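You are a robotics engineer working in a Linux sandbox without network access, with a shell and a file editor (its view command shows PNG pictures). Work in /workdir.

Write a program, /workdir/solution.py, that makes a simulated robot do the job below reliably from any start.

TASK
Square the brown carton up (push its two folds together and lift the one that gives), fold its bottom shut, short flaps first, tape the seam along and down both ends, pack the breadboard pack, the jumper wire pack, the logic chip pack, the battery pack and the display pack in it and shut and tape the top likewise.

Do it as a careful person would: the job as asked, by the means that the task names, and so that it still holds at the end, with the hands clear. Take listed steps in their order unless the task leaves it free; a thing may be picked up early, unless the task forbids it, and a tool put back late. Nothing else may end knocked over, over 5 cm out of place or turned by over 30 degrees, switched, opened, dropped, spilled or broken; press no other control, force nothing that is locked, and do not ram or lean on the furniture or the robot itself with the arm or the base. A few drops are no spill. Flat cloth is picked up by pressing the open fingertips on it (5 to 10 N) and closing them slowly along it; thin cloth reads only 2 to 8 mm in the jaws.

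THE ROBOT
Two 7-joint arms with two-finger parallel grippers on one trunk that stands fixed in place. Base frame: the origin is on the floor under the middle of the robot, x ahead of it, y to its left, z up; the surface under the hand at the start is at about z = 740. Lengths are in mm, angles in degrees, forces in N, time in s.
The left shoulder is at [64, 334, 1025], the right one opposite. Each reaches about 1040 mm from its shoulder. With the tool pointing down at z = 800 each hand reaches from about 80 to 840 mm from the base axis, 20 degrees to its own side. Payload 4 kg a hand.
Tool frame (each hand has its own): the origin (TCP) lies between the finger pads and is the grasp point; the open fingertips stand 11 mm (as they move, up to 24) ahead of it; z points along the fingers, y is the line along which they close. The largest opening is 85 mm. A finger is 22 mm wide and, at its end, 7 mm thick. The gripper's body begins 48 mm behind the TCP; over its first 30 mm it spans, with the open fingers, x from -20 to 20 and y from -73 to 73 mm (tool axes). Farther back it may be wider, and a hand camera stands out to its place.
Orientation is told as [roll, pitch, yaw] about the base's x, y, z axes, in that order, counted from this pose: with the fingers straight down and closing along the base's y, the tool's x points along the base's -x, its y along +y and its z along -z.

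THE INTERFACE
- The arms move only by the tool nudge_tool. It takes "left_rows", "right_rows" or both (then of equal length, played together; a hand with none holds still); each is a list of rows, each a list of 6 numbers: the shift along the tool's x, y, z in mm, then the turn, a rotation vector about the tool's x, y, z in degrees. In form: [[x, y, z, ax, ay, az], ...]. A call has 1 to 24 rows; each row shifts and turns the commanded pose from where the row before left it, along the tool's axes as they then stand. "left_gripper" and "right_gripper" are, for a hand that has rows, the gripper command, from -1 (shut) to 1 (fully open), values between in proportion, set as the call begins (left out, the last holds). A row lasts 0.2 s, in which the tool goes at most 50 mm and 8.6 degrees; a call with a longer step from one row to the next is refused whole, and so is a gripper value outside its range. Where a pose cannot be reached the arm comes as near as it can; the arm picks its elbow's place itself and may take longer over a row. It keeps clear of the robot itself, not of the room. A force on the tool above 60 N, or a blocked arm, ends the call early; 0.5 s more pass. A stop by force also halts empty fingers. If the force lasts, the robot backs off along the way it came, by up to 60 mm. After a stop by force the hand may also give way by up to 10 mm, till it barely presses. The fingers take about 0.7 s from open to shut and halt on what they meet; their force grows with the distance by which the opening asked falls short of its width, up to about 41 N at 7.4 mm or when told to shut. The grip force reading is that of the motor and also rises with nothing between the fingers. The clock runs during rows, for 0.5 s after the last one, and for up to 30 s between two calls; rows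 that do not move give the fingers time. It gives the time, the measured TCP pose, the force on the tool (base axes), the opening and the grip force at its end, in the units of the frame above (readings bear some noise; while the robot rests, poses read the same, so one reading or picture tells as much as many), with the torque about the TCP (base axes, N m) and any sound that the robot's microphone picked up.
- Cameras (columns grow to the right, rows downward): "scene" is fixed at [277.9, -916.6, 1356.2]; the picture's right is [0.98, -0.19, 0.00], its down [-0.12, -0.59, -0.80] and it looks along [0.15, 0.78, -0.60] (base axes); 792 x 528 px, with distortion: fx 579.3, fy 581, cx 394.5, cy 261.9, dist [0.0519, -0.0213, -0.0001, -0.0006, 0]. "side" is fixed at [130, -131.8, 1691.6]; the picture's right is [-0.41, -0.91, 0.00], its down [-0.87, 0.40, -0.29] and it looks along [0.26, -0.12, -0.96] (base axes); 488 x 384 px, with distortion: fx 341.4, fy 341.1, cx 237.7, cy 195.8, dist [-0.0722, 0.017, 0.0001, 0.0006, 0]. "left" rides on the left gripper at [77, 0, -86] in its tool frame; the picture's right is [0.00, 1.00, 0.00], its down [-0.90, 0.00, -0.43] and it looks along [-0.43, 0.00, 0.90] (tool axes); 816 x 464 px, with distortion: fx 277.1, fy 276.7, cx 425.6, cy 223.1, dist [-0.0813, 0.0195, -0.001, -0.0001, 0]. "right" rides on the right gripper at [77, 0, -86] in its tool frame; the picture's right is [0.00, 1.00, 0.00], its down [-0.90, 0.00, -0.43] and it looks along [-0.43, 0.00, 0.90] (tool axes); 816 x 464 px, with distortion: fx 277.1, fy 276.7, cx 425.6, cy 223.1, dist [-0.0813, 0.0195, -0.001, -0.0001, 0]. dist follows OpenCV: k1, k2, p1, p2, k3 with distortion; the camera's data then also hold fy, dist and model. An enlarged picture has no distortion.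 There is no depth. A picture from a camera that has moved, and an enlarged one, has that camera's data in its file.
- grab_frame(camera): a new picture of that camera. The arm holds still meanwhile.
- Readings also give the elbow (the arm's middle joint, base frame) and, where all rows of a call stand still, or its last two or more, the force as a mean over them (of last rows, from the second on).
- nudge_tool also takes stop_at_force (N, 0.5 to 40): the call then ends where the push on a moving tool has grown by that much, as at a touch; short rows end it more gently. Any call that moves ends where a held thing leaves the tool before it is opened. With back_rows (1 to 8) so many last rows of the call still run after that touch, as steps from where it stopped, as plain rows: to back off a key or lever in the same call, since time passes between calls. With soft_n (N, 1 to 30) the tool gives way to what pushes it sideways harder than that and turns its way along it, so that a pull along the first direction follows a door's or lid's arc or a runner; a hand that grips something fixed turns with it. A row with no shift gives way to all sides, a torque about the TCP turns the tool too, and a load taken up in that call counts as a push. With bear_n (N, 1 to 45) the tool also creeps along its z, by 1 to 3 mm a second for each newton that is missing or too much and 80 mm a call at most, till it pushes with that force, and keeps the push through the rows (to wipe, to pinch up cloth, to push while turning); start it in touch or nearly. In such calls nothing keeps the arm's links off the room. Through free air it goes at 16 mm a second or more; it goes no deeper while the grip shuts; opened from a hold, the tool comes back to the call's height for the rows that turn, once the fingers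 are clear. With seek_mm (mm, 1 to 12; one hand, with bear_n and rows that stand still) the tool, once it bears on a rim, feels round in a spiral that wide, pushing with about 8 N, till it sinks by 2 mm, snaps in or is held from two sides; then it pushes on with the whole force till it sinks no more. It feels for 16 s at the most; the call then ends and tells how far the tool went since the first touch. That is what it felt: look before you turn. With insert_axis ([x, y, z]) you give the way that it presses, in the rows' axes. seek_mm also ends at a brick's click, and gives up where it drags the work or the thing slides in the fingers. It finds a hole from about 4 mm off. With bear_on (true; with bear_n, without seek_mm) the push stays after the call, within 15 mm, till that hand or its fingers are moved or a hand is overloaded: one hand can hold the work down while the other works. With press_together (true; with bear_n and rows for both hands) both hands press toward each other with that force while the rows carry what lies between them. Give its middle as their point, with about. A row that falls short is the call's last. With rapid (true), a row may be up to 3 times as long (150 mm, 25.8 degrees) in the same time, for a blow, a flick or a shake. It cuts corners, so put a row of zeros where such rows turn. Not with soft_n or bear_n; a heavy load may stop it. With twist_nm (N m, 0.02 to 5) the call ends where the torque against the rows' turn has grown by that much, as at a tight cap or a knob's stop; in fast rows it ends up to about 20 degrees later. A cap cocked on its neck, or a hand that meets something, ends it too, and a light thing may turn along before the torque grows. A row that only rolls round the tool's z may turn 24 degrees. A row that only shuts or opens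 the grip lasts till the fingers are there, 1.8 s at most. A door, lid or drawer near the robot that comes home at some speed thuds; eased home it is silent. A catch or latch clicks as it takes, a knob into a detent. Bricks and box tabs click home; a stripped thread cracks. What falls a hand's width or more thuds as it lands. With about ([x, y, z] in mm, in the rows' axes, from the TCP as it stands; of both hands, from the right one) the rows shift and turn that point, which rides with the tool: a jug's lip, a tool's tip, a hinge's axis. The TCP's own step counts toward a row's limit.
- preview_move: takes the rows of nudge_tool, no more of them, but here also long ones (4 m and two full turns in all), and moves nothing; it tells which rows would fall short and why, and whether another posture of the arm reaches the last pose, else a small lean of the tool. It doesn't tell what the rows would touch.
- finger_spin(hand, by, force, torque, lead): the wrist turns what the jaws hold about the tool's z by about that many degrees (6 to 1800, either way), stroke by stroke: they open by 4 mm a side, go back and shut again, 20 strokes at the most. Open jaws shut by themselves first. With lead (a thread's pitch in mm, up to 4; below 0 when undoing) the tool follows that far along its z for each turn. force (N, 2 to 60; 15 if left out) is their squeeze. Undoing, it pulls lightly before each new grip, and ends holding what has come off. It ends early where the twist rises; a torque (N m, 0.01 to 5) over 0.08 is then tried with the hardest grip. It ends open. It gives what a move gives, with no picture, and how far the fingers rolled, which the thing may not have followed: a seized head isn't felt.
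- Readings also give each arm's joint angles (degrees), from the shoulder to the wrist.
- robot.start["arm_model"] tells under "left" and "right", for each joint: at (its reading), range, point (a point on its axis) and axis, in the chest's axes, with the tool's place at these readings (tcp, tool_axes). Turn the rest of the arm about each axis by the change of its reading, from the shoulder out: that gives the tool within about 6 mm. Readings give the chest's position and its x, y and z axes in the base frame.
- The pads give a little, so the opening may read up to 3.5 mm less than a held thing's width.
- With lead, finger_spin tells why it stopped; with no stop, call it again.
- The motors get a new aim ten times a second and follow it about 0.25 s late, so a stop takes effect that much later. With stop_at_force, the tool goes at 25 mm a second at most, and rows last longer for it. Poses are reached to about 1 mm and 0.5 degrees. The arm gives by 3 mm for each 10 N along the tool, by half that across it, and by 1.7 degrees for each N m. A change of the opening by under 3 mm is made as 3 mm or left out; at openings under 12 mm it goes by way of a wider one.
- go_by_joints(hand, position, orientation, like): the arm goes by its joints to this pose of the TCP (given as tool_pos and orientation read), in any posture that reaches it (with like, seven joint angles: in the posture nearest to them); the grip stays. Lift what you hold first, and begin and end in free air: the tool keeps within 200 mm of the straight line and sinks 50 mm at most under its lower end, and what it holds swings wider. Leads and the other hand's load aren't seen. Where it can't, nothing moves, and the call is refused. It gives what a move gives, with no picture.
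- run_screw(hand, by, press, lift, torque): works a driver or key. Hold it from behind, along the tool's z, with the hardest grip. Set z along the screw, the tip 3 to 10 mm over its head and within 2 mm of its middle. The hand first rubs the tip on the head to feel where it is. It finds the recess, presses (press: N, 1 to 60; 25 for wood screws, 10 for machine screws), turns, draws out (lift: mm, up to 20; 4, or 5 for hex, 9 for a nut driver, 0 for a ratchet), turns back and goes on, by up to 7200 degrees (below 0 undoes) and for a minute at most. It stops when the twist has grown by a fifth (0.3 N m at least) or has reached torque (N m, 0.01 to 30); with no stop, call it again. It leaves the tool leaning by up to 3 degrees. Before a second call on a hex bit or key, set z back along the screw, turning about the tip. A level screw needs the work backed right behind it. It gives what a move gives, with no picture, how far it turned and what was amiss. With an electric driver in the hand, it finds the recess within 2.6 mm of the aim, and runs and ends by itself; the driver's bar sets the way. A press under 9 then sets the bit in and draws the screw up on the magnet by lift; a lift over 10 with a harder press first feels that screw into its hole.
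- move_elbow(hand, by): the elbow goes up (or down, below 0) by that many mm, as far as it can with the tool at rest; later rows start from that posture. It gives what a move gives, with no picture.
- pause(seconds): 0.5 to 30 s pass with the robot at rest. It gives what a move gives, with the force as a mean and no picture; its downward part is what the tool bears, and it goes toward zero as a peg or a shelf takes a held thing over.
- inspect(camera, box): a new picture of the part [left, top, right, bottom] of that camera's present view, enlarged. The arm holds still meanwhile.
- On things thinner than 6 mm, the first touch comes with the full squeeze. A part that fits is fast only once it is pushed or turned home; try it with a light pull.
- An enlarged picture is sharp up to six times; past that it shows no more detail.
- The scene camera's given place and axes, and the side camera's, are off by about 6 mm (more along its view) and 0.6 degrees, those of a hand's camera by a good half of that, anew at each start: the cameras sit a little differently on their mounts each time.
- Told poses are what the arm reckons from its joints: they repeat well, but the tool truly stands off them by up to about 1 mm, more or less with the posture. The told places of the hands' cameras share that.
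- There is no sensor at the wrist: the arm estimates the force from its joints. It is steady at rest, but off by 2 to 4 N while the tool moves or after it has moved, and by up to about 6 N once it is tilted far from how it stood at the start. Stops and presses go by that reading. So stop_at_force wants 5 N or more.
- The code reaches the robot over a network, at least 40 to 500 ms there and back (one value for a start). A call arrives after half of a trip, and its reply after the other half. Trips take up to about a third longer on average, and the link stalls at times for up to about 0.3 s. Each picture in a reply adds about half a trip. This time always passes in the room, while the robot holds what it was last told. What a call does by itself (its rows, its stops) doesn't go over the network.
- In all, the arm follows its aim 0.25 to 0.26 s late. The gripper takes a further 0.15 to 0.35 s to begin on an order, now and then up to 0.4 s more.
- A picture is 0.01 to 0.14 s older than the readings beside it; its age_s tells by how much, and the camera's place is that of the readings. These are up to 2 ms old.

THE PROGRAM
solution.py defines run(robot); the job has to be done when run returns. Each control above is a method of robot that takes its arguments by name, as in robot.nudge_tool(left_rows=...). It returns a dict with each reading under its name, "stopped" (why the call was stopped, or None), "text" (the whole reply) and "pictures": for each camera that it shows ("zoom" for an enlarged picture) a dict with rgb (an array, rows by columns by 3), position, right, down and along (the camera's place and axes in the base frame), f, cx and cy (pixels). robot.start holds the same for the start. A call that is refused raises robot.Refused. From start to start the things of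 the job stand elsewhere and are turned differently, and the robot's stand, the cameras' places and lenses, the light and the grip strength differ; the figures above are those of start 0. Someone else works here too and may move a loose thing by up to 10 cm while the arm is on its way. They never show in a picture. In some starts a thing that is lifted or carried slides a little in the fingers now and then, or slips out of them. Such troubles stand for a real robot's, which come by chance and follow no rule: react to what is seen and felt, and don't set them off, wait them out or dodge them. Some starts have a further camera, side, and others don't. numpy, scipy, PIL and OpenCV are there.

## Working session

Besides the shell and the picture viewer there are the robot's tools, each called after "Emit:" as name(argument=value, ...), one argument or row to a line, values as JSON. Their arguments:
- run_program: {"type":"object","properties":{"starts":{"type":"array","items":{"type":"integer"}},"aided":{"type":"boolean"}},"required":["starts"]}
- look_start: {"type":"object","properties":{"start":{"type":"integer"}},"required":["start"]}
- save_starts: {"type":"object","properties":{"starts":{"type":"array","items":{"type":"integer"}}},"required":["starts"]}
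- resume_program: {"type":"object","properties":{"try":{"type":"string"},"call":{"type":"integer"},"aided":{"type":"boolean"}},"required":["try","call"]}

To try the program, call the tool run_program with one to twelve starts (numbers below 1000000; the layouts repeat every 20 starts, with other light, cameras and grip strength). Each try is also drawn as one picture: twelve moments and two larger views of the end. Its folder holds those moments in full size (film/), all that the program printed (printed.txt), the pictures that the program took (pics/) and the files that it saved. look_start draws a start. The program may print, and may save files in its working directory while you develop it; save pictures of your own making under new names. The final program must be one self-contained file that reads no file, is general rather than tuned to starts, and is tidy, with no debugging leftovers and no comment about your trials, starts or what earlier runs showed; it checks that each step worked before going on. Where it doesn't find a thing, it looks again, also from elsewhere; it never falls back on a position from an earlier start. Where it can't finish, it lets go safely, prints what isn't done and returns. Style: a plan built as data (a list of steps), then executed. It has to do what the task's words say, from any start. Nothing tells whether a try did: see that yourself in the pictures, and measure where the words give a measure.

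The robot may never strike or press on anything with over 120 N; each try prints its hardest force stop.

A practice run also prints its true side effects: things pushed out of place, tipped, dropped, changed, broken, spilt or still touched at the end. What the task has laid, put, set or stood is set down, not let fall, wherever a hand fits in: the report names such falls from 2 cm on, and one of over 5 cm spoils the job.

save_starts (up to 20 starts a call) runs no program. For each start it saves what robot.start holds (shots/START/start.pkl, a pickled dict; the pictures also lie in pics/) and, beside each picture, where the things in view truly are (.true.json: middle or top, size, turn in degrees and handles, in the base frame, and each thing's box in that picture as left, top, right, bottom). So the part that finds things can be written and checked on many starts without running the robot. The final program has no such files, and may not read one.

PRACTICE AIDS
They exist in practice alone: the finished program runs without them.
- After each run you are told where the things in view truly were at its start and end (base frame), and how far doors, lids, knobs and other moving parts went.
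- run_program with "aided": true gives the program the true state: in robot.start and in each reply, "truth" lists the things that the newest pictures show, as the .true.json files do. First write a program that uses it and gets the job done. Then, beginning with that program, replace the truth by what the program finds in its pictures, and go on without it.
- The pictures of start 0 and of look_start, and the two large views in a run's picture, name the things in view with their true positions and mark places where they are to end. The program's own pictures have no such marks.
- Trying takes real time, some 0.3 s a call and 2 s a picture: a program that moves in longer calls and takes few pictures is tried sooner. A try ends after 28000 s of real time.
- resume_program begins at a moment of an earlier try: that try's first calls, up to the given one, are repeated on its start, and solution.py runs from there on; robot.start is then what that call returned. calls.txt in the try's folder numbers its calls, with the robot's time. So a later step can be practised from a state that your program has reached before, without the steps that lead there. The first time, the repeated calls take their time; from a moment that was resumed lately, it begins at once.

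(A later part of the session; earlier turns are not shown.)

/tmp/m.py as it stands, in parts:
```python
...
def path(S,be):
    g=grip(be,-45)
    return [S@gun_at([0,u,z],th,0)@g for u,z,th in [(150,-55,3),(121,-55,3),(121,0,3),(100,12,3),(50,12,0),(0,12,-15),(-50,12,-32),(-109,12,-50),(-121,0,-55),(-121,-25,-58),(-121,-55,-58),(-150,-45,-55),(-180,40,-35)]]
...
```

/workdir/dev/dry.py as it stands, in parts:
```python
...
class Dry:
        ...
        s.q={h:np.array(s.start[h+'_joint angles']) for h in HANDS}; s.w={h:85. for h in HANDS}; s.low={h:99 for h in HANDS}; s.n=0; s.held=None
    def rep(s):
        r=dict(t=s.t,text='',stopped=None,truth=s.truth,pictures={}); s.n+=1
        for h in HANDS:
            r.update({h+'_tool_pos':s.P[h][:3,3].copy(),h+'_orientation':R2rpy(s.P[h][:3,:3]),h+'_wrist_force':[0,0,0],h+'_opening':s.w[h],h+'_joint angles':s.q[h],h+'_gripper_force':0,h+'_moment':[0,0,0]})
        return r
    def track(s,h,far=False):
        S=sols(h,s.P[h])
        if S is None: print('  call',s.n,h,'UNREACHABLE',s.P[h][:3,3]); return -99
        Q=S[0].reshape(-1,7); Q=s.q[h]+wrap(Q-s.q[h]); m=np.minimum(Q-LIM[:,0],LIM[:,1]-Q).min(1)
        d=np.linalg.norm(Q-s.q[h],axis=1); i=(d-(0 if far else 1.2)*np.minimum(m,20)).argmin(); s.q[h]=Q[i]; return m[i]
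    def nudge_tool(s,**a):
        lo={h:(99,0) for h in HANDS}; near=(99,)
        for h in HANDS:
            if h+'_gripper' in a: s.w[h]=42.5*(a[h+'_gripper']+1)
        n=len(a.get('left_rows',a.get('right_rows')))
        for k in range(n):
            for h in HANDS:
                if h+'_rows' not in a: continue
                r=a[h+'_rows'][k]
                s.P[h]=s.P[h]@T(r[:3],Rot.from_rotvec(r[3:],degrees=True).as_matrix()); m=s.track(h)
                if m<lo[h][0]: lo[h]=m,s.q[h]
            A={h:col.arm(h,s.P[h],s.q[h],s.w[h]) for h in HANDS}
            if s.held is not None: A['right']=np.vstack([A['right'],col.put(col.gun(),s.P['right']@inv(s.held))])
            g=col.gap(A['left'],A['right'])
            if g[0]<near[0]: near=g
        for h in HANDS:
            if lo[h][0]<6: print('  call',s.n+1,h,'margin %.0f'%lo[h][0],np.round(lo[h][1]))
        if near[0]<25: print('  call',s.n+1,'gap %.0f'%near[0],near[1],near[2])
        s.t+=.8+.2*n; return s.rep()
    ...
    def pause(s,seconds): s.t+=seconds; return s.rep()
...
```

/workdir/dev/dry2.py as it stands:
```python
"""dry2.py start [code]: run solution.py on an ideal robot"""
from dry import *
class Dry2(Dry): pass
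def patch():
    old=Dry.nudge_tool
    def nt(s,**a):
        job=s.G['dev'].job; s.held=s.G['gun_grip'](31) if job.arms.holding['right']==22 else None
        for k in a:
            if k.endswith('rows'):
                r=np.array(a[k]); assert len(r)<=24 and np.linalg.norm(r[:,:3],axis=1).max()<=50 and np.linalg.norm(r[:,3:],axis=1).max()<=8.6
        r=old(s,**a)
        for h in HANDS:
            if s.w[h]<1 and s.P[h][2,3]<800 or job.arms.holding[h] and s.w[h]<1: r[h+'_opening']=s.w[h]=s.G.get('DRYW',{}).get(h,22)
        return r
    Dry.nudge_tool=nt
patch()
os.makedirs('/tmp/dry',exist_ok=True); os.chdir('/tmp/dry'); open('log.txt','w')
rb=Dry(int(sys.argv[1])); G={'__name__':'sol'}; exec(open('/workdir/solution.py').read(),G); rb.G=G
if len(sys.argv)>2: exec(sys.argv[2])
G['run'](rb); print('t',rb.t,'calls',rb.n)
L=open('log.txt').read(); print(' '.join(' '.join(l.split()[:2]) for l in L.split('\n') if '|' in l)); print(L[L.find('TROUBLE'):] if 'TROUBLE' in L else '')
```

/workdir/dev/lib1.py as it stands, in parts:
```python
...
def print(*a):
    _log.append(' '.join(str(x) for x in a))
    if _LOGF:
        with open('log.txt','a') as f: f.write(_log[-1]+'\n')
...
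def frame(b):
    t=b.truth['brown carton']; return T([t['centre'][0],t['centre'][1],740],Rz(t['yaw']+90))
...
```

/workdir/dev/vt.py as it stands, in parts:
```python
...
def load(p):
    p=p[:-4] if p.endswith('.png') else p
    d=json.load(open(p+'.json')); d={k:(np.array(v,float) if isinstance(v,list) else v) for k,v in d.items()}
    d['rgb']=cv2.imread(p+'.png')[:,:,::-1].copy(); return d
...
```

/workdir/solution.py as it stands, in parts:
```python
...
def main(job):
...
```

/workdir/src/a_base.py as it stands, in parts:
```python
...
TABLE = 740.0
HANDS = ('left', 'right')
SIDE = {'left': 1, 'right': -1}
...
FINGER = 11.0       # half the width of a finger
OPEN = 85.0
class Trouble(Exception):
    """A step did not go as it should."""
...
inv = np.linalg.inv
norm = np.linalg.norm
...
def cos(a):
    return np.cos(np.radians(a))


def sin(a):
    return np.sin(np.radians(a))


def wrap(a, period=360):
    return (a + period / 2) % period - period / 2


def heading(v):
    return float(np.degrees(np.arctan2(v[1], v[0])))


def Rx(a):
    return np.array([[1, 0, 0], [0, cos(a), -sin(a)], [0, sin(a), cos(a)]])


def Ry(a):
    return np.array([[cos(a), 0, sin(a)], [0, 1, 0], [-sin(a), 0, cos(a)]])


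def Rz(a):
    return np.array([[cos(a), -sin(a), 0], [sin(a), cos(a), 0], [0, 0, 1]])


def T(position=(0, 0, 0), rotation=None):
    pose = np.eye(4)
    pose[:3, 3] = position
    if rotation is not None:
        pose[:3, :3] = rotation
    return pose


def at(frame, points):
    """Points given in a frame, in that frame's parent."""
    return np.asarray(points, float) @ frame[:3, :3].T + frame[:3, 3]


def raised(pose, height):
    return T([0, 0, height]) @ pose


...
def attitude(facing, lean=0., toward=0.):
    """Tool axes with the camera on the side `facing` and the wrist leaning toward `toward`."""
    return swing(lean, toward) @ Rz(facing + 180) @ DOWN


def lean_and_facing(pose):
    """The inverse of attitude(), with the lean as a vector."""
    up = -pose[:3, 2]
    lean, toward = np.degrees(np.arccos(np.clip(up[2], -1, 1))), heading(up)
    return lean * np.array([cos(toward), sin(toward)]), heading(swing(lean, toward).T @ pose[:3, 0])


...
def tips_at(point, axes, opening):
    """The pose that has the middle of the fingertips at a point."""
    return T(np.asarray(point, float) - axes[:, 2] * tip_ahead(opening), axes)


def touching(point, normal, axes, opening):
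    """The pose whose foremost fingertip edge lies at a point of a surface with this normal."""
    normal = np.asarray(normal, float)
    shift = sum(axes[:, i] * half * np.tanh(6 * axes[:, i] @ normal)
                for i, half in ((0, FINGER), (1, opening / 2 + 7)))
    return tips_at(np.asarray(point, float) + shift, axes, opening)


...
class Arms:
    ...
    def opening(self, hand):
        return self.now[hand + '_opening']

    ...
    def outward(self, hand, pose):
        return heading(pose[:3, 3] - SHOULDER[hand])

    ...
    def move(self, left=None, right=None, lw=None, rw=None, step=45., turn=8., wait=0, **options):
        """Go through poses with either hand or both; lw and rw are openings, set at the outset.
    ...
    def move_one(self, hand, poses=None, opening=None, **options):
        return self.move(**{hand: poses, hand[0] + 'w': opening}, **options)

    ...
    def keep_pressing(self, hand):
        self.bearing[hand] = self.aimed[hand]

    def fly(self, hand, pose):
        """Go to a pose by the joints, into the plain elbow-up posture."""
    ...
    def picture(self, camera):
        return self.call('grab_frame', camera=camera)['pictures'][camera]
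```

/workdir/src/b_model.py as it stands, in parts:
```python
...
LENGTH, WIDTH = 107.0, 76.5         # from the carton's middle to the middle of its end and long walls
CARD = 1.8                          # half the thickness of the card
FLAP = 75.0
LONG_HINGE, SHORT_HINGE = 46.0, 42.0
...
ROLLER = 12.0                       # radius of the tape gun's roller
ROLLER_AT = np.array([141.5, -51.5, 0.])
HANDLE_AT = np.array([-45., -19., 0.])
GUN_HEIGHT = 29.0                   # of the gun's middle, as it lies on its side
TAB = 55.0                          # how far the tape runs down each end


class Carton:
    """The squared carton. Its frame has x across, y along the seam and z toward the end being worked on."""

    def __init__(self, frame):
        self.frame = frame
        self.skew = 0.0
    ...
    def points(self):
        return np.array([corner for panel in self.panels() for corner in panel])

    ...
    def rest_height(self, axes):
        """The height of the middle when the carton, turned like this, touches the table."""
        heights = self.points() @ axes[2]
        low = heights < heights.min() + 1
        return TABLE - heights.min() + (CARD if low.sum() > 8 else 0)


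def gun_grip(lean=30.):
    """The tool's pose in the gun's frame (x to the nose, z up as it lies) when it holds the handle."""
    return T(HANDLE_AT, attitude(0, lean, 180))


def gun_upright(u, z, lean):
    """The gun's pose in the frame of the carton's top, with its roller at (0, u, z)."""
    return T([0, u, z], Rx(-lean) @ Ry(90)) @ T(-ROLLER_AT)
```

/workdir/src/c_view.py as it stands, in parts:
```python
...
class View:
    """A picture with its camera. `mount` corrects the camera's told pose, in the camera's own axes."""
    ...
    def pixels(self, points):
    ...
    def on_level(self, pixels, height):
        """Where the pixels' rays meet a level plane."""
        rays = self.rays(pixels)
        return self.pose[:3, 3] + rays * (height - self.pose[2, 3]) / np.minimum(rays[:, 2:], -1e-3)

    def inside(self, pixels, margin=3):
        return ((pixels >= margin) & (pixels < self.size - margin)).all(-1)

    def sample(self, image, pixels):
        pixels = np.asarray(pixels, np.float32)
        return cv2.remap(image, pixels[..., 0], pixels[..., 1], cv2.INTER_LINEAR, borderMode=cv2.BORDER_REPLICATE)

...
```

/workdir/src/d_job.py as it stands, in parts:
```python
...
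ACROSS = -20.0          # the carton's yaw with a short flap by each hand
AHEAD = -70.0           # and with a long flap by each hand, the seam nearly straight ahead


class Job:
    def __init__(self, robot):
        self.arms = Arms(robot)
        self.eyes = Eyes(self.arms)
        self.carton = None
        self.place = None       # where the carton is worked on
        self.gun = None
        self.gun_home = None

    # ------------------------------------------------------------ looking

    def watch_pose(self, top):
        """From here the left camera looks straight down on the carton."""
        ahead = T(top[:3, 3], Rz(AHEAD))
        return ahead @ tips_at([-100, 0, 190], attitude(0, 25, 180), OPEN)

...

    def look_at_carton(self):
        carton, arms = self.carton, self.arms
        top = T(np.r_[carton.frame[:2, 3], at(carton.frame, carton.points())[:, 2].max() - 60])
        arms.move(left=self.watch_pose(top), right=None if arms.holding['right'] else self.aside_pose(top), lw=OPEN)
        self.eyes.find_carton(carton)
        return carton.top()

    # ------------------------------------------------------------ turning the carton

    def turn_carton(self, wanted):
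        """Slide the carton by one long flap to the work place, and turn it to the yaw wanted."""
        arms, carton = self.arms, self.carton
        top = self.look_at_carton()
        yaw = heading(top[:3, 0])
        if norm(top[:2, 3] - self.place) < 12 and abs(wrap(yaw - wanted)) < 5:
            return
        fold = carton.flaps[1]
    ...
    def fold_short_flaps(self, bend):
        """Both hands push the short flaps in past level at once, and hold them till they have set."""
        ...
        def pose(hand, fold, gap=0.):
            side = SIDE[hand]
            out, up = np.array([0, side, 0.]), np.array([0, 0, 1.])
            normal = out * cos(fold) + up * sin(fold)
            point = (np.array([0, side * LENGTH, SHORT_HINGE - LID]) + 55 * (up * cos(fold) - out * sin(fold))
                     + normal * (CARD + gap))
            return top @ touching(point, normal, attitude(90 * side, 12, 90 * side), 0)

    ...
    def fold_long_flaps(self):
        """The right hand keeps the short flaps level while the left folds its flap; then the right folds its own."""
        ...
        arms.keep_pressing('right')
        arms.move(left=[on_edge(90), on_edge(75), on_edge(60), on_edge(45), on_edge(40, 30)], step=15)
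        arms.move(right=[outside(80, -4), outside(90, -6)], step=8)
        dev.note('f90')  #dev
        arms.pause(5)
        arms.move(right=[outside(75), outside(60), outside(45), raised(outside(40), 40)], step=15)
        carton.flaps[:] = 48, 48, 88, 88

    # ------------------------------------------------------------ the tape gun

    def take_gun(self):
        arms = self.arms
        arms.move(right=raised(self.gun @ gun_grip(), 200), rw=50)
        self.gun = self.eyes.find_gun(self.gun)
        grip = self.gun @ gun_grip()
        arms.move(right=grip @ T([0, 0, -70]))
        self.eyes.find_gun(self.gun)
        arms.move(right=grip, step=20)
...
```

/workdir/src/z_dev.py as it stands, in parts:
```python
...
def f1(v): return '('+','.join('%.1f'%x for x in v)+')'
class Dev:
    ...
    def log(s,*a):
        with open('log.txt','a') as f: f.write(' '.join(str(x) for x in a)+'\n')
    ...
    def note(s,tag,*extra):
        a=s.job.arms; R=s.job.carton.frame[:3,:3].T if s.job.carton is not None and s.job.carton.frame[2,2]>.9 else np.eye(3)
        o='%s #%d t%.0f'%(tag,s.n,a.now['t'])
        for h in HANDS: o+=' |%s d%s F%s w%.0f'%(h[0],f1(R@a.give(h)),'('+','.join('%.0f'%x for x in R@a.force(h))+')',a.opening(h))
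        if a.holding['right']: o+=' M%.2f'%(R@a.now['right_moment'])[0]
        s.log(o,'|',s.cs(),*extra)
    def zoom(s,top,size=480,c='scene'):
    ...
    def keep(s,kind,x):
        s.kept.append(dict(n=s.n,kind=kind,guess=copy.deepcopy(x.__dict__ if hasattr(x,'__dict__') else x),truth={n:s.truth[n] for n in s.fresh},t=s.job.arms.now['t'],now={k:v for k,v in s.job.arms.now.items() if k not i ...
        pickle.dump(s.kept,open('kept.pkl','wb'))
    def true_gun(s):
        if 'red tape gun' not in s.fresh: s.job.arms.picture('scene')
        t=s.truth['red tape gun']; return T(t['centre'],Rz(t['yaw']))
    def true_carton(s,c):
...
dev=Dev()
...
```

View /workdir/view/a.png

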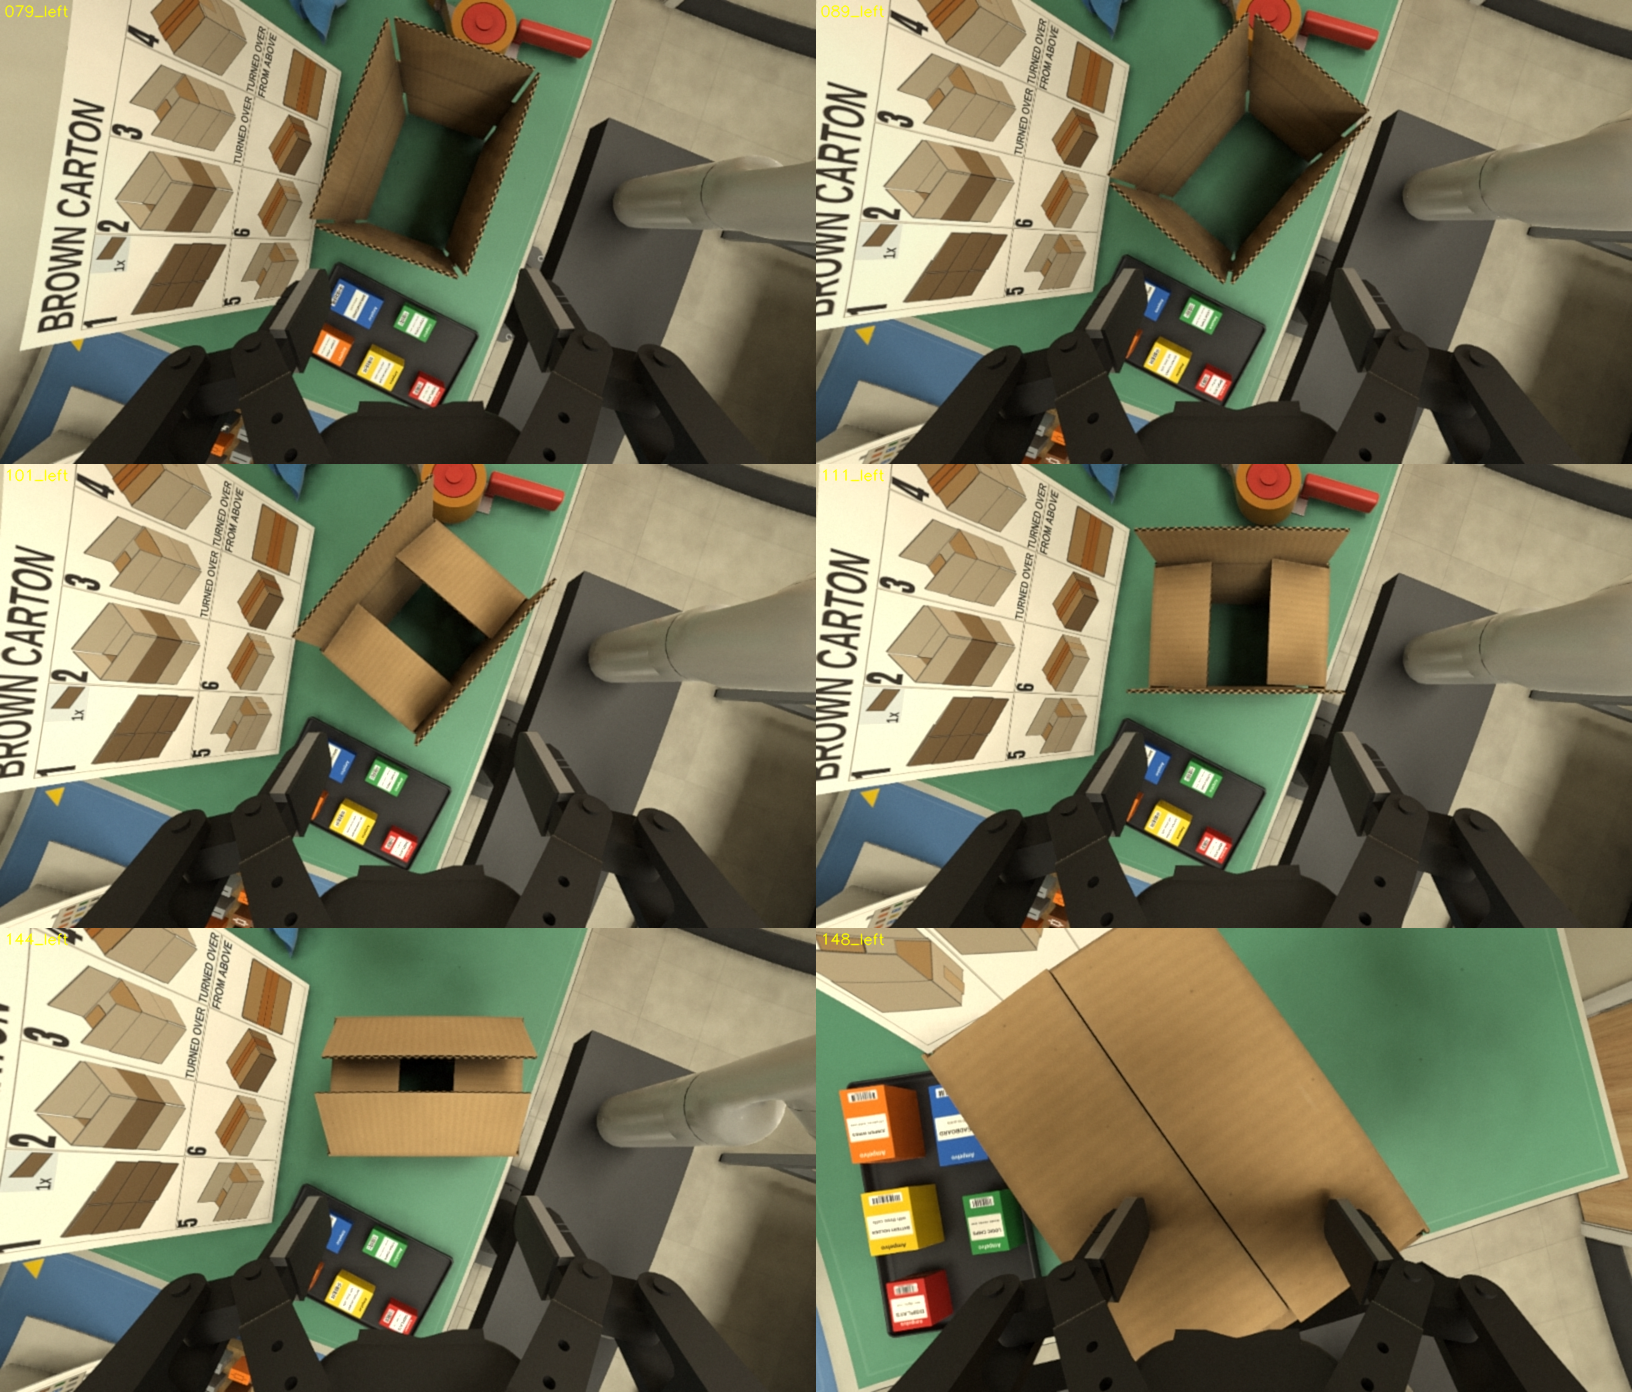

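```bash
cd /workdir
python3 - <<'EOF'
import re
p='/workdir/src/b_model.py'; s=open(p).read()
s=s.replace("""ROLLER_AT = np.array([141.5, -51.5, 0.])
HANDLE_AT = np.array([-45., -19., 0.])
""","""ROLLER_AT = np.array([141.5, -51., 0.])
HANDLE_AT = np.array([-45., -19.3, 0.])
HUB, HUB_AT = 36.7, np.array([35.5, 8.7, 24.5])      # radius and middle of the red disc in the roll
""")
s=s.replace("""TAB = 55.0                          # how far the tape runs down each end
""","""TAB = 55.0                          # how far the tape runs down each end
TRAY_FLOOR = TABLE + 4

# length, width, height; hue of its colour; the stack that it goes on
PACKS = {'breadboard pack': ((86, 56, 18), 215, 0), 'jumper wire pack': ((76, 44, 28), 24, 1),
         'logic chip pack': ((62, 42, 24), 125, 1), 'battery pack': ((66, 50, 26), 49, 0),
         'display pack': ((52, 40, 22), 2, 0)}
""")
s=s.replace('''def gun_grip(lean=30.):
    """The tool's pose in the gun's frame (x to the nose, z up as it lies) when it holds the handle."""
    return T(HANDLE_AT, attitude(0, lean, 180))
''','''# The tool's pose in the gun's frame (x to the nose, z up as it lies) when it takes the handle.
GUN_GRIP = T(HANDLE_AT, attitude(0, 32, 180))
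''')
open(p,'w').write(s)
EOF
cat > src/c_eyes.py <<'EOF'


def red_patches(view):
    """The outlines of the red patches in a picture, the largest first."""
    red, green, blue = np.moveaxis(view.smooth, 2, 0)
    mask = (green < 0.55 * red) & (blue < 0.5 * red) & (red > 30) & (green - blue < 0.17 * red)
    mask = cv2.morphologyEx(mask.astype(np.uint8), cv2.MORPH_OPEN, np.ones((3, 3), np.uint8))
    patches = cv2.findContours(mask, cv2.RETR_EXTERNAL, cv2.CHAIN_APPROX_NONE)[0]
    return sorted((p[:, 0].astype(float) for p in patches if cv2.contourArea(p) > 60), key=len, reverse=True)


def dark_ring(view, patch):
    """The middle of the dark line round a patch."""
    rim = patch[view.inside(patch, 7)][::2]
    out = rim - patch.mean(0)
    out /= norm(out, axis=1, keepdims=True)
    steps = np.arange(-4, 5.01, 0.25)
    darkest = view.sample(view.smooth[..., 0], rim[:, None] + out[:, None] * steps[:, None]).argmin(1)
    return (rim + out * steps[darkest, None])[(darkest > 2) & (darkest < len(steps) - 3)]


def off_hub(view, ring, gun):
    """How far the ring's pixels lie from the hub's rim, with the gun at this pose."""
    into = inv(gun @ T(HUB_AT))
    rays, eye = view.rays(ring) @ into[:3, :3].T, at(into, view.pose[:3, 3])
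    return norm(eye[:2] - rays[:, :2] * eye[2] / rays[:, 2:], axis=1) - HUB


def gun_on_table(view):
    """The pose of the gun as it lies, from its red hub and handle."""
    level = TABLE + GUN_HEIGHT
    patches = red_patches(view)[:8]
    for patch in patches:
        middle = view.on_level(patch, level + HUB_AT[2])[:, :2]
        if not 1.6 * HUB < np.ptp(middle, axis=0).max() < 2.4 * HUB:
            continue
        ring = dark_ring(view, patch)
        if len(ring) < 15:
            continue
        fit = least_squares(lambda xy: off_hub(view, ring, T(np.r_[xy - HUB_AT[:2], level])), middle.mean(0),
                            loss='soft_l1', f_scale=0.5)
        if np.percentile(abs(fit.fun), 70) > 1.8:
            continue
        for other in patches:
            rim = view.on_level(other, level + 10)[:, :2]
            centre, size, turn = cv2.minAreaRect(rim.astype(np.float32))
            back = np.array(centre) - fit.x
            if other is not patch and 95 < max(size) < 160 and min(size) < 50 and 105 < norm(back) < 155:
                along = turn + (90 if size[1] > size[0] else 0)
                axes = Rz(heading(-back) + wrap(along - heading(-back), 180))
                return T(np.r_[fit.x - (axes @ HUB_AT)[:2], level], axes)
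    return None


def gun_in_hand(view, tool, grip):
    """The tool's pose in the gun's frame, from the hub as the holding hand's camera sees it."""
    def slid(numbers):
        return T(HANDLE_AT + numbers[:3], Ry(numbers[3]) @ Rx(numbers[4])) @ T(-HANDLE_AT)

    gun = tool @ inv(grip)
    expected = view.pixels(at(gun, HUB_AT))[0]
    for patch in red_patches(view)[:3]:
        if norm(patch.mean(0) - expected) < 110 and np.ptp(patch[:, 0]) > 110:
            ring = dark_ring(view, patch)
            if len(ring) > 50:
                fit = least_squares(lambda numbers: off_hub(view, ring, gun @ slid(numbers)), np.zeros(5),
                                    loss='soft_l1', f_scale=0.2)
                if np.percentile(abs(fit.fun), 70) < 0.4:
                    return inv(slid(fit.x * [1, 1, 1, 1, 0])) @ grip
    return None
EOF
cat > src/c_truth.py <<'EOF'


class Eyes:
    def __init__(self, arms):
        self.arms=arms; self.mount={'left':T([1.79,1.04,-3.54]),'right':T([5.86,4.63,7.06])}
    def view(self,hand): return View(self.arms.picture(hand),self.mount[hand])
    def find_carton(self, c):
        self.arms.picture('left'); dev.keep('carton',c)
        if not dev.dry: dev.true_carton(c)
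    def find_gun(self, g):
        v=self.view('right'); dev.keep('gun',g)
        if dev.dry: return g
        f=gun_on_table(v); t=dev.true_gun(); dev.log('  gun',None if f is None else (f1((inv(t)@f)[:3,3]),round(heading((inv(t)@f)[:3,0]),1)))
        return t if f is None else f
    def find_grip(self, grip):
        v=self.view('right')
        if dev.dry: return T(HANDLE_AT,attitude(0,38,180))
        f=gun_in_hand(v,self.arms.pose('right'),grip)
        dev.log('  grip',None if f is None else (f1(at(GUN_GRIP@inv(f),ROLLER_AT)-ROLLER_AT),'lean %.1f'%norm(lean_and_facing(f)[0])))
        return grip if f is None else f
    def find_pack(self, hand, name, guess):
        self.arms.picture(hand); dev.keep(name,guess)
        if dev.dry: return guess
        if name not in dev.fresh: self.arms.picture('scene')
        t=dev.truth[name]; dev.log('  ',name,t['centre'],t['yaw'],t['tilt']); return T(t['centre'],Rz(t['yaw']+90))
EOF
cat > build <<'EOF'
#!/bin/bash
# build main.py [eyes.py]: development build
cd /workdir; cat src/a_base.py src/b_model.py src/c_view.py src/c_eyes.py ${2:-src/c_truth.py} src/d_job.py src/z_dev.py $1 > solution.py
EOF
cat > /tmp/g7.py <<'EOF'
import sys,pickle; sys.path.insert(0,'/workdir/dev')
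for f in('a_base','b_model','c_view','c_eyes'): exec(open('src/%s.py'%f).read())
from vt import load
np.set_printoptions(precision=2,suppress=True,linewidth=170)
M=T([5.86,4.63,7.06])
for n in(134,136):
    g=gun_on_table(View(load('runs/032_start17/pics/%d_right'%n),M)); print(None if g is None else (g[:3,3],heading(g[:3,0])))
cam=T([77.5,.2,-85.5],Rotation.from_matrix(np.array([[0,1,0],[-.9,0,-.43],[-.43,0,.9]]).T).as_matrix())
for p in('032_start17/pics/140','032_start17/pics/142','040_start17/pics/194'):
    v=View(load('runs/%s_right'%p),M); f=gun_in_hand(v,v.told@inv(cam),GUN_GRIP); print(f[:3,3],lean_and_facing(f))
EOF
./py /tmp/g7.py
```

```text
(array([ 403.02, -515.43,  769.  ]), 4.7263631820678755)
(array([ 402.96, -516.22,  769.  ]), 4.7908692359924245)
[-44.72 -18.75  -0.2 ] (array([-29.86,   0.  ]), -6.881980873720523e-15)
[-46.53 -18.    -1.25] (array([-34.72,   0.  ]), -7.199729617731162e-15)
[-53.51 -18.51  -2.51] (array([-40.53,   0.  ]), -7.634243760668707e-15)
```

```bash
cd /workdir; python3 - <<'EOF'
p='/workdir/src/d_job.py'; s=open(p).read()
head,rest=s.split("    # ------------------------------------------------------------ the tape gun\n")
head=head.replace('''AHEAD = -70.0           # and with a long flap by each hand, the seam nearly straight ahead
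''','''WATCH = -70.0           # the way that the hands' cameras face while they look at it
REACH = 722.0           # from a shoulder to its wrist


def taping_yaw(place):
    """The carton's yaw at which the right arm reaches its far end and the gun's handle passes the shoulder."""
    return -56 - 0.15 * (place[0] - 420) + 0.12 * (place[1] + 240)
''').replace('Rz(AHEAD)','Rz(WATCH)').replace("        self.gun_home = None\n","        self.gun_home = None\n        self.grip = GUN_GRIP    # the right hand's pose in the gun's frame\n        self.flat = None\n        self.packs = {}         # where each lies\n        self.packed = []\n        self.packer = 'left'\n")
head=head.replace('''    # ------------------------------------------------------------ turning the carton
''','''    # ------------------------------------------------------------ squaring

    def square_carton(self):
        """Push the folds together, lift the right one, and bend the walls well past square so that they stay."""
        arms, flat = self.arms, self.flat

        def shift(angle):
            return -75 * (1 - cos(min(angle, 90)))

        def stop(angle, push, lean=0.):
            corner = [0, 106 - push + shift(angle), 1.5 + 2 * FINGER * sin(lean)]
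            return flat @ T(corner, Rx(-lean)) @ tips_at([0, FINGER, 0], attitude(90), 44)

        def lift(angle, push, lean=0., low=6., over=0., press=0.):
            fold = [0, -105 + shift(angle) - 151 * cos(angle) + push - 1.5 * sin(angle),
                    8 + 150 * sin(angle - 2 * cos(min(angle, 90))) - 3 * sin(angle)]
            return flat @ T(fold, Rx(lean)) @ tips_at([0, over - FINGER, -low - press], attitude(-90), 44)

        def both(stages, **options):
            arms.move(left=[stop(*stage[:3]) for stage in stages],
                      right=[lift(*stage[:2], *stage[3:]) for stage in stages], **options)

        left, right = stop(2, -5), lift(2, -7)
        arms.move(left=raised(left, 120), right=raised(right, 120), lw=44, rw=44)
        arms.move(left=raised(left, 15), right=raised(right, 15), step=35)
        arms.move(left=left, right=right, step=8)
        dev.note('down')  #dev
        both([(2, 0, 0), (2, 18, 0)], step=5)
        dev.note('squeezed')  #dev
        both([(4, 20, 0), (7, 16, 0), (12, 10, 0), (20, 5, 0), (30, 3, 0)], step=5)
        dev.note('a30')  #dev
        both([(45, 2, 10, 0, 10), (60, 1, 20, 15, 12), (75, 1, 28, 35, 7), (88, 1, 33, 45, 4)], step=12, turn=6)
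        dev.note('a88')  #dev
        both([(90, 1, 34, 45, 0, 10, 1), (98, 0, 36, 38, 0, 10, 2), (106, 0, 38, 28, 0, 10, 3)], step=6, turn=4)
        dev.note('a106')  #dev
        dev.zoom(raised(flat, 80), 600)  #dev
        arms.keep_pressing('right')
        out = arms.aimed['left'] @ T([0, 0, -90])
        arms.move(left=[arms.aimed['left'] @ T([8, 0, -12]), out, T(flat[:3, :3] @ [0, 130, 70]) @ out], step=25)
        dev.note('out')  #dev
        arms.move(right=[lift(115, 0, 22, 0, 10, 2), lift(125, 0, 16, 0, 10, 1), lift(135, 0, 12, 0, 10, 4)], step=8)
        dev.note('a135')  #dev
        arms.pause(7)
        dev.note('held')  #dev
        arms.move(right=[lift(angle, 0, 12, 0, 10) for angle in (125, 115, 105, 95)]
                  + [raised(lift(85, 0, 12, 0, 10), 60)], step=15)
        dev.note('released')  #dev
        self.carton = Carton(flat @ T([0, shift(90), WIDTH + CARD], Ry(-90)))

    # ------------------------------------------------------------ turning the carton

    def tumble(self, walls, yaw, first):
        """Clamp two opposite walls between the hands, turn the carton a quarter over and set it on the work place.

        walls: 0 for the long ones, 1 for the ends; first: how far the hands lean away at the outset.
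        """
        arms, carton = self.arms, self.carton
        self.look_at_carton()
        axis = carton.frame[:3, walls] * np.sign(carton.frame[1, walls])
        start, start_yaw = carton.frame[:3, 3], heading(axis) - 90
        turned = Rz(-start_yaw) @ carton.frame[:3, :3]

        def carrier(share, clear=0.):
            axes = Rz(start_yaw + share * (yaw - start_yaw)) @ Ry(90 * share)
            place = start[:2] + share * (self.place - start[:2])
            return T(np.r_[place, carton.rest_height(axes @ turned) + clear], axes)

        def clamp(hand, gap):
            out = np.array([0, SIDE[hand], 0])
            axes = Ry(first) @ attitude(-90 * SIDE[hand], 55, 90 * SIDE[hand])
            return touching(out * ((WIDTH, LENGTH)[walls] + CARD + gap), out, axes, 56)

        def both(stages, **options):
            arms.move(**{h: [frame @ clamp(h, gap) for frame, gap in stages] for h in HANDS}, **options)

        above = at(carton.frame, carton.points())[:, 2].max() - start[2] + 20
        both([(carrier(0, above), 70), (carrier(0), 45)], lw=56, rw=56)
        both([(carrier(0), 4), (carrier(0), -9)], step=12)
        dev.note('clamped')  #dev
        both([(carrier(0, 25), -9)], step=15)
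        dev.note('lifted')  #dev
        both([(carrier(share, 25), -9) for share in np.linspace(0, 1, 10)[1:]], step=25, turn=6)
        dev.note('turned')  #dev
        dev.zoom(carrier(1, 25), 700)  #dev
        both([(carrier(1, 5), -9), (carrier(1), -9)], step=8)
        dev.note('set')  #dev
        both([(carrier(1), 3), (carrier(1), 30)], step=12)
        carton.frame = carrier(1) @ T(rotation=turned)
        above = at(carton.frame, carton.points())[:, 2].max() - carton.frame[2, 3] + 20
        both([(carrier(1, above), 70)])

    def stand_bottom_up(self):
        self.tumble(1, -10, -55)

    def turn_over(self):
        for _ in range(2):
            self.tumble(0, taping_yaw(self.place) + 85, -70)
        carton = self.carton
        carton.frame = carton.frame @ T(rotation=Rx(180))
        carton.flaps, carton.under, carton.skew = np.zeros(4), np.full(4, 90.), -carton.skew
        dev.end = 'top'  #dev
''')
rest='''    # ------------------------------------------------------------ packing

    def packing_pose(self, hand, stack):
        """The tool's attitude, and the stack's place on the seam, in the carton's frame."""
        side = SIDE[hand]
        if stack == 0:
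            return attitude(-90 * side), 35 * side
        return attitude(90 * side, 15, 90 * side), -53 * side

    def pack(self, name):
        """Take a pack across its width and set it on its stack in the carton."""
        arms, carton, hand = self.arms, self.carton, self.packer
        (_, width, height), _, stack = PACKS[name]
        axes, along = self.packing_pose(hand, stack)
        grip = tips_at([0, 0, 7 - height / 2], Rz(-lean_and_facing(T(rotation=axes))[1]) @ axes, width)

        def lying():
            pack = self.packs[name]
            return min((pack @ T(rotation=Rz(turn)) @ grip for turn in (0, 180)),
                       key=lambda pose: abs(wrap(heading(pose[:3, 0]) - arms.outward(hand, pose))))

        clear = carton.frame[2, 3] + LONG_HINGE + FLAP + 30
        arms.move_one(hand, raised(lying(), clear - lying()[2, 3]), width + 18)
        self.packs[name] = self.eyes.find_pack(hand, name, self.packs[name])
        arms.move_one(hand, raised(lying(), 55))
        self.packs[name] = self.eyes.find_pack(hand, name, self.packs[name])
        arms.move_one(hand, [raised(lying(), 35), lying()], step=15)
        arms.move_one(hand, opening=0, wait=4)
        dev.note('grip ' + name)  #dev
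        if abs(arms.opening(hand) - width + 1) > 5:
            raise Trouble('the fingers did not close on the %s' % name)
        arms.holding[hand] = width
        arms.move_one(hand, [raised(lying(), 25), raised(lying(), clear - lying()[2, 3])], step=35)
        floor = -SHORT_HINGE + CARD + sum(PACKS[other][0][2] for other in self.packed if PACKS[other][2] == stack)
        goal = carton.frame @ tips_at([0, along, floor + 7], axes, width)
        arms.move_one(hand, raised(goal, clear - goal[2, 3]))
        self.eyes.find_pack(hand, name, arms.pose(hand) @ inv(grip))  #dev
        arms.move_one(hand, raised(goal, 8), step=25)
        dev.note('in')  #dev
        arms.move_one(hand, raised(goal, -6), step=3, stop_at_force=6)
        dev.note('set', f1(arms.pose(hand)[:3, 3] - goal[:3, 3]))  #dev
        arms.holding[hand] = 0
        arms.move_one(hand, opening=width + 8, wait=3)
        arms.move_one(hand, [raised(goal, 30), raised(goal, clear - goal[2, 3])], step=35)
        dev.note('out')  #dev
        self.packs[name] = self.eyes.find_pack(hand, name, goal @ inv(grip))
        self.packed.append(name)

    # ------------------------------------------------------------ the tape gun

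    def take_gun(self):
        arms = self.arms
        arms.move(right=raised(self.gun @ GUN_GRIP, 200), rw=50)
        self.gun = self.eyes.find_gun(self.gun)
        arms.move(right=self.gun @ GUN_GRIP @ T([0, 0, -70]))
        self.gun = self.eyes.find_gun(self.gun)
        self.grip, grip = GUN_GRIP, self.gun @ GUN_GRIP
        arms.move(right=grip, step=20)
        arms.move(rw=0, wait=5)
        if not 17 < arms.opening('right') < 27:
            raise Trouble('the fingers did not close on the handle')
        arms.holding['right'] = 22
        arms.move(right=[raised(grip, 30), raised(grip, 200)], step=30)
        self.grip = self.eyes.find_grip(self.grip)
        dev.note('gun')  #dev

    def put_gun_down(self, where):
        arms = self.arms
        arms.move(right=raised(where @ self.grip, 200))
        arms.move(right=raised(where @ self.grip, 50), step=35)
        self.grip = self.eyes.find_grip(self.grip)
        grip = where @ self.grip
        arms.move(right=raised(grip, 10), step=20)
        arms.move(right=raised(grip, -5), step=4, stop_at_force=7)
        dev.note('down', f1(arms.pose('right')[:3, 3] - grip[:3, 3]))  #dev
        arms.holding['right'] = 0
        arms.move(rw=50, wait=4)
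        arms.move(right=[arms.aimed['right'] @ T([0, 0, -70]), raised(where @ GUN_GRIP, 200)], step=35)
        self.gun = self.eyes.find_gun(where)

    def tape_seam(self):
        """Roll the tape up the far end, along the seam and down the near end, while the left hand holds."""
        arms, carton = self.arms, self.carton
        self.take_gun()
        top = self.look_at_carton()

        def straddle(height):
            axes = attitude(55, 25, 235)
            return top @ tips_at(np.array([0, -55, height]) + FINGER * axes[:, 0], axes, OPEN)

        def anchor(height, x=-58):
            axes = attitude(0, 45, 180)
            return top @ tips_at(np.array([x, 0, height]) + FINGER * axes[:, 0], axes, OPEN)

        def roll(*stages, aside=0, **options):
            arms.move(right=[top @ T([aside, 0, 0]) @ gun_upright(*stage) @ self.grip for stage in stages], **options)

        end = LENGTH + CARD + ROLLER
        arms.move(left=straddle(70))
        arms.move(left=[straddle(45), straddle(-12)], step=12)
        arms.keep_pressing('left')
        dev.note('straddle')  #dev
        roll((0, 30, -10), aside=140)
        roll((end, 30, -5), (end + 12, 5, -3))
        self.grip = self.eyes.find_grip(self.grip)
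        roll((end + 8, -TAB, 1), step=25)
        roll((end - 8, -TAB, 1), step=5, wait=1)
        dev.note('wall')  #dev
        roll((end - 8, -6, 1), step=8)
        dev.note('up')  #dev
        roll((end - 8, 3, 1), (end - 12, 8, 0), (end - 22, 7, 0), step=4)
        dev.note('corner')  #dev
        roll((35, 6, -5), step=10)
        dev.note('half')  #dev
        arms.keep_pressing('right')
        arms.move(left=straddle(40), step=20)
        arms.move(left=[T(top[:3, :3] @ [-80, -10, 0]) @ straddle(50), anchor(40, -75), anchor(10)], step=35)
        dev.note('hop')  #dev
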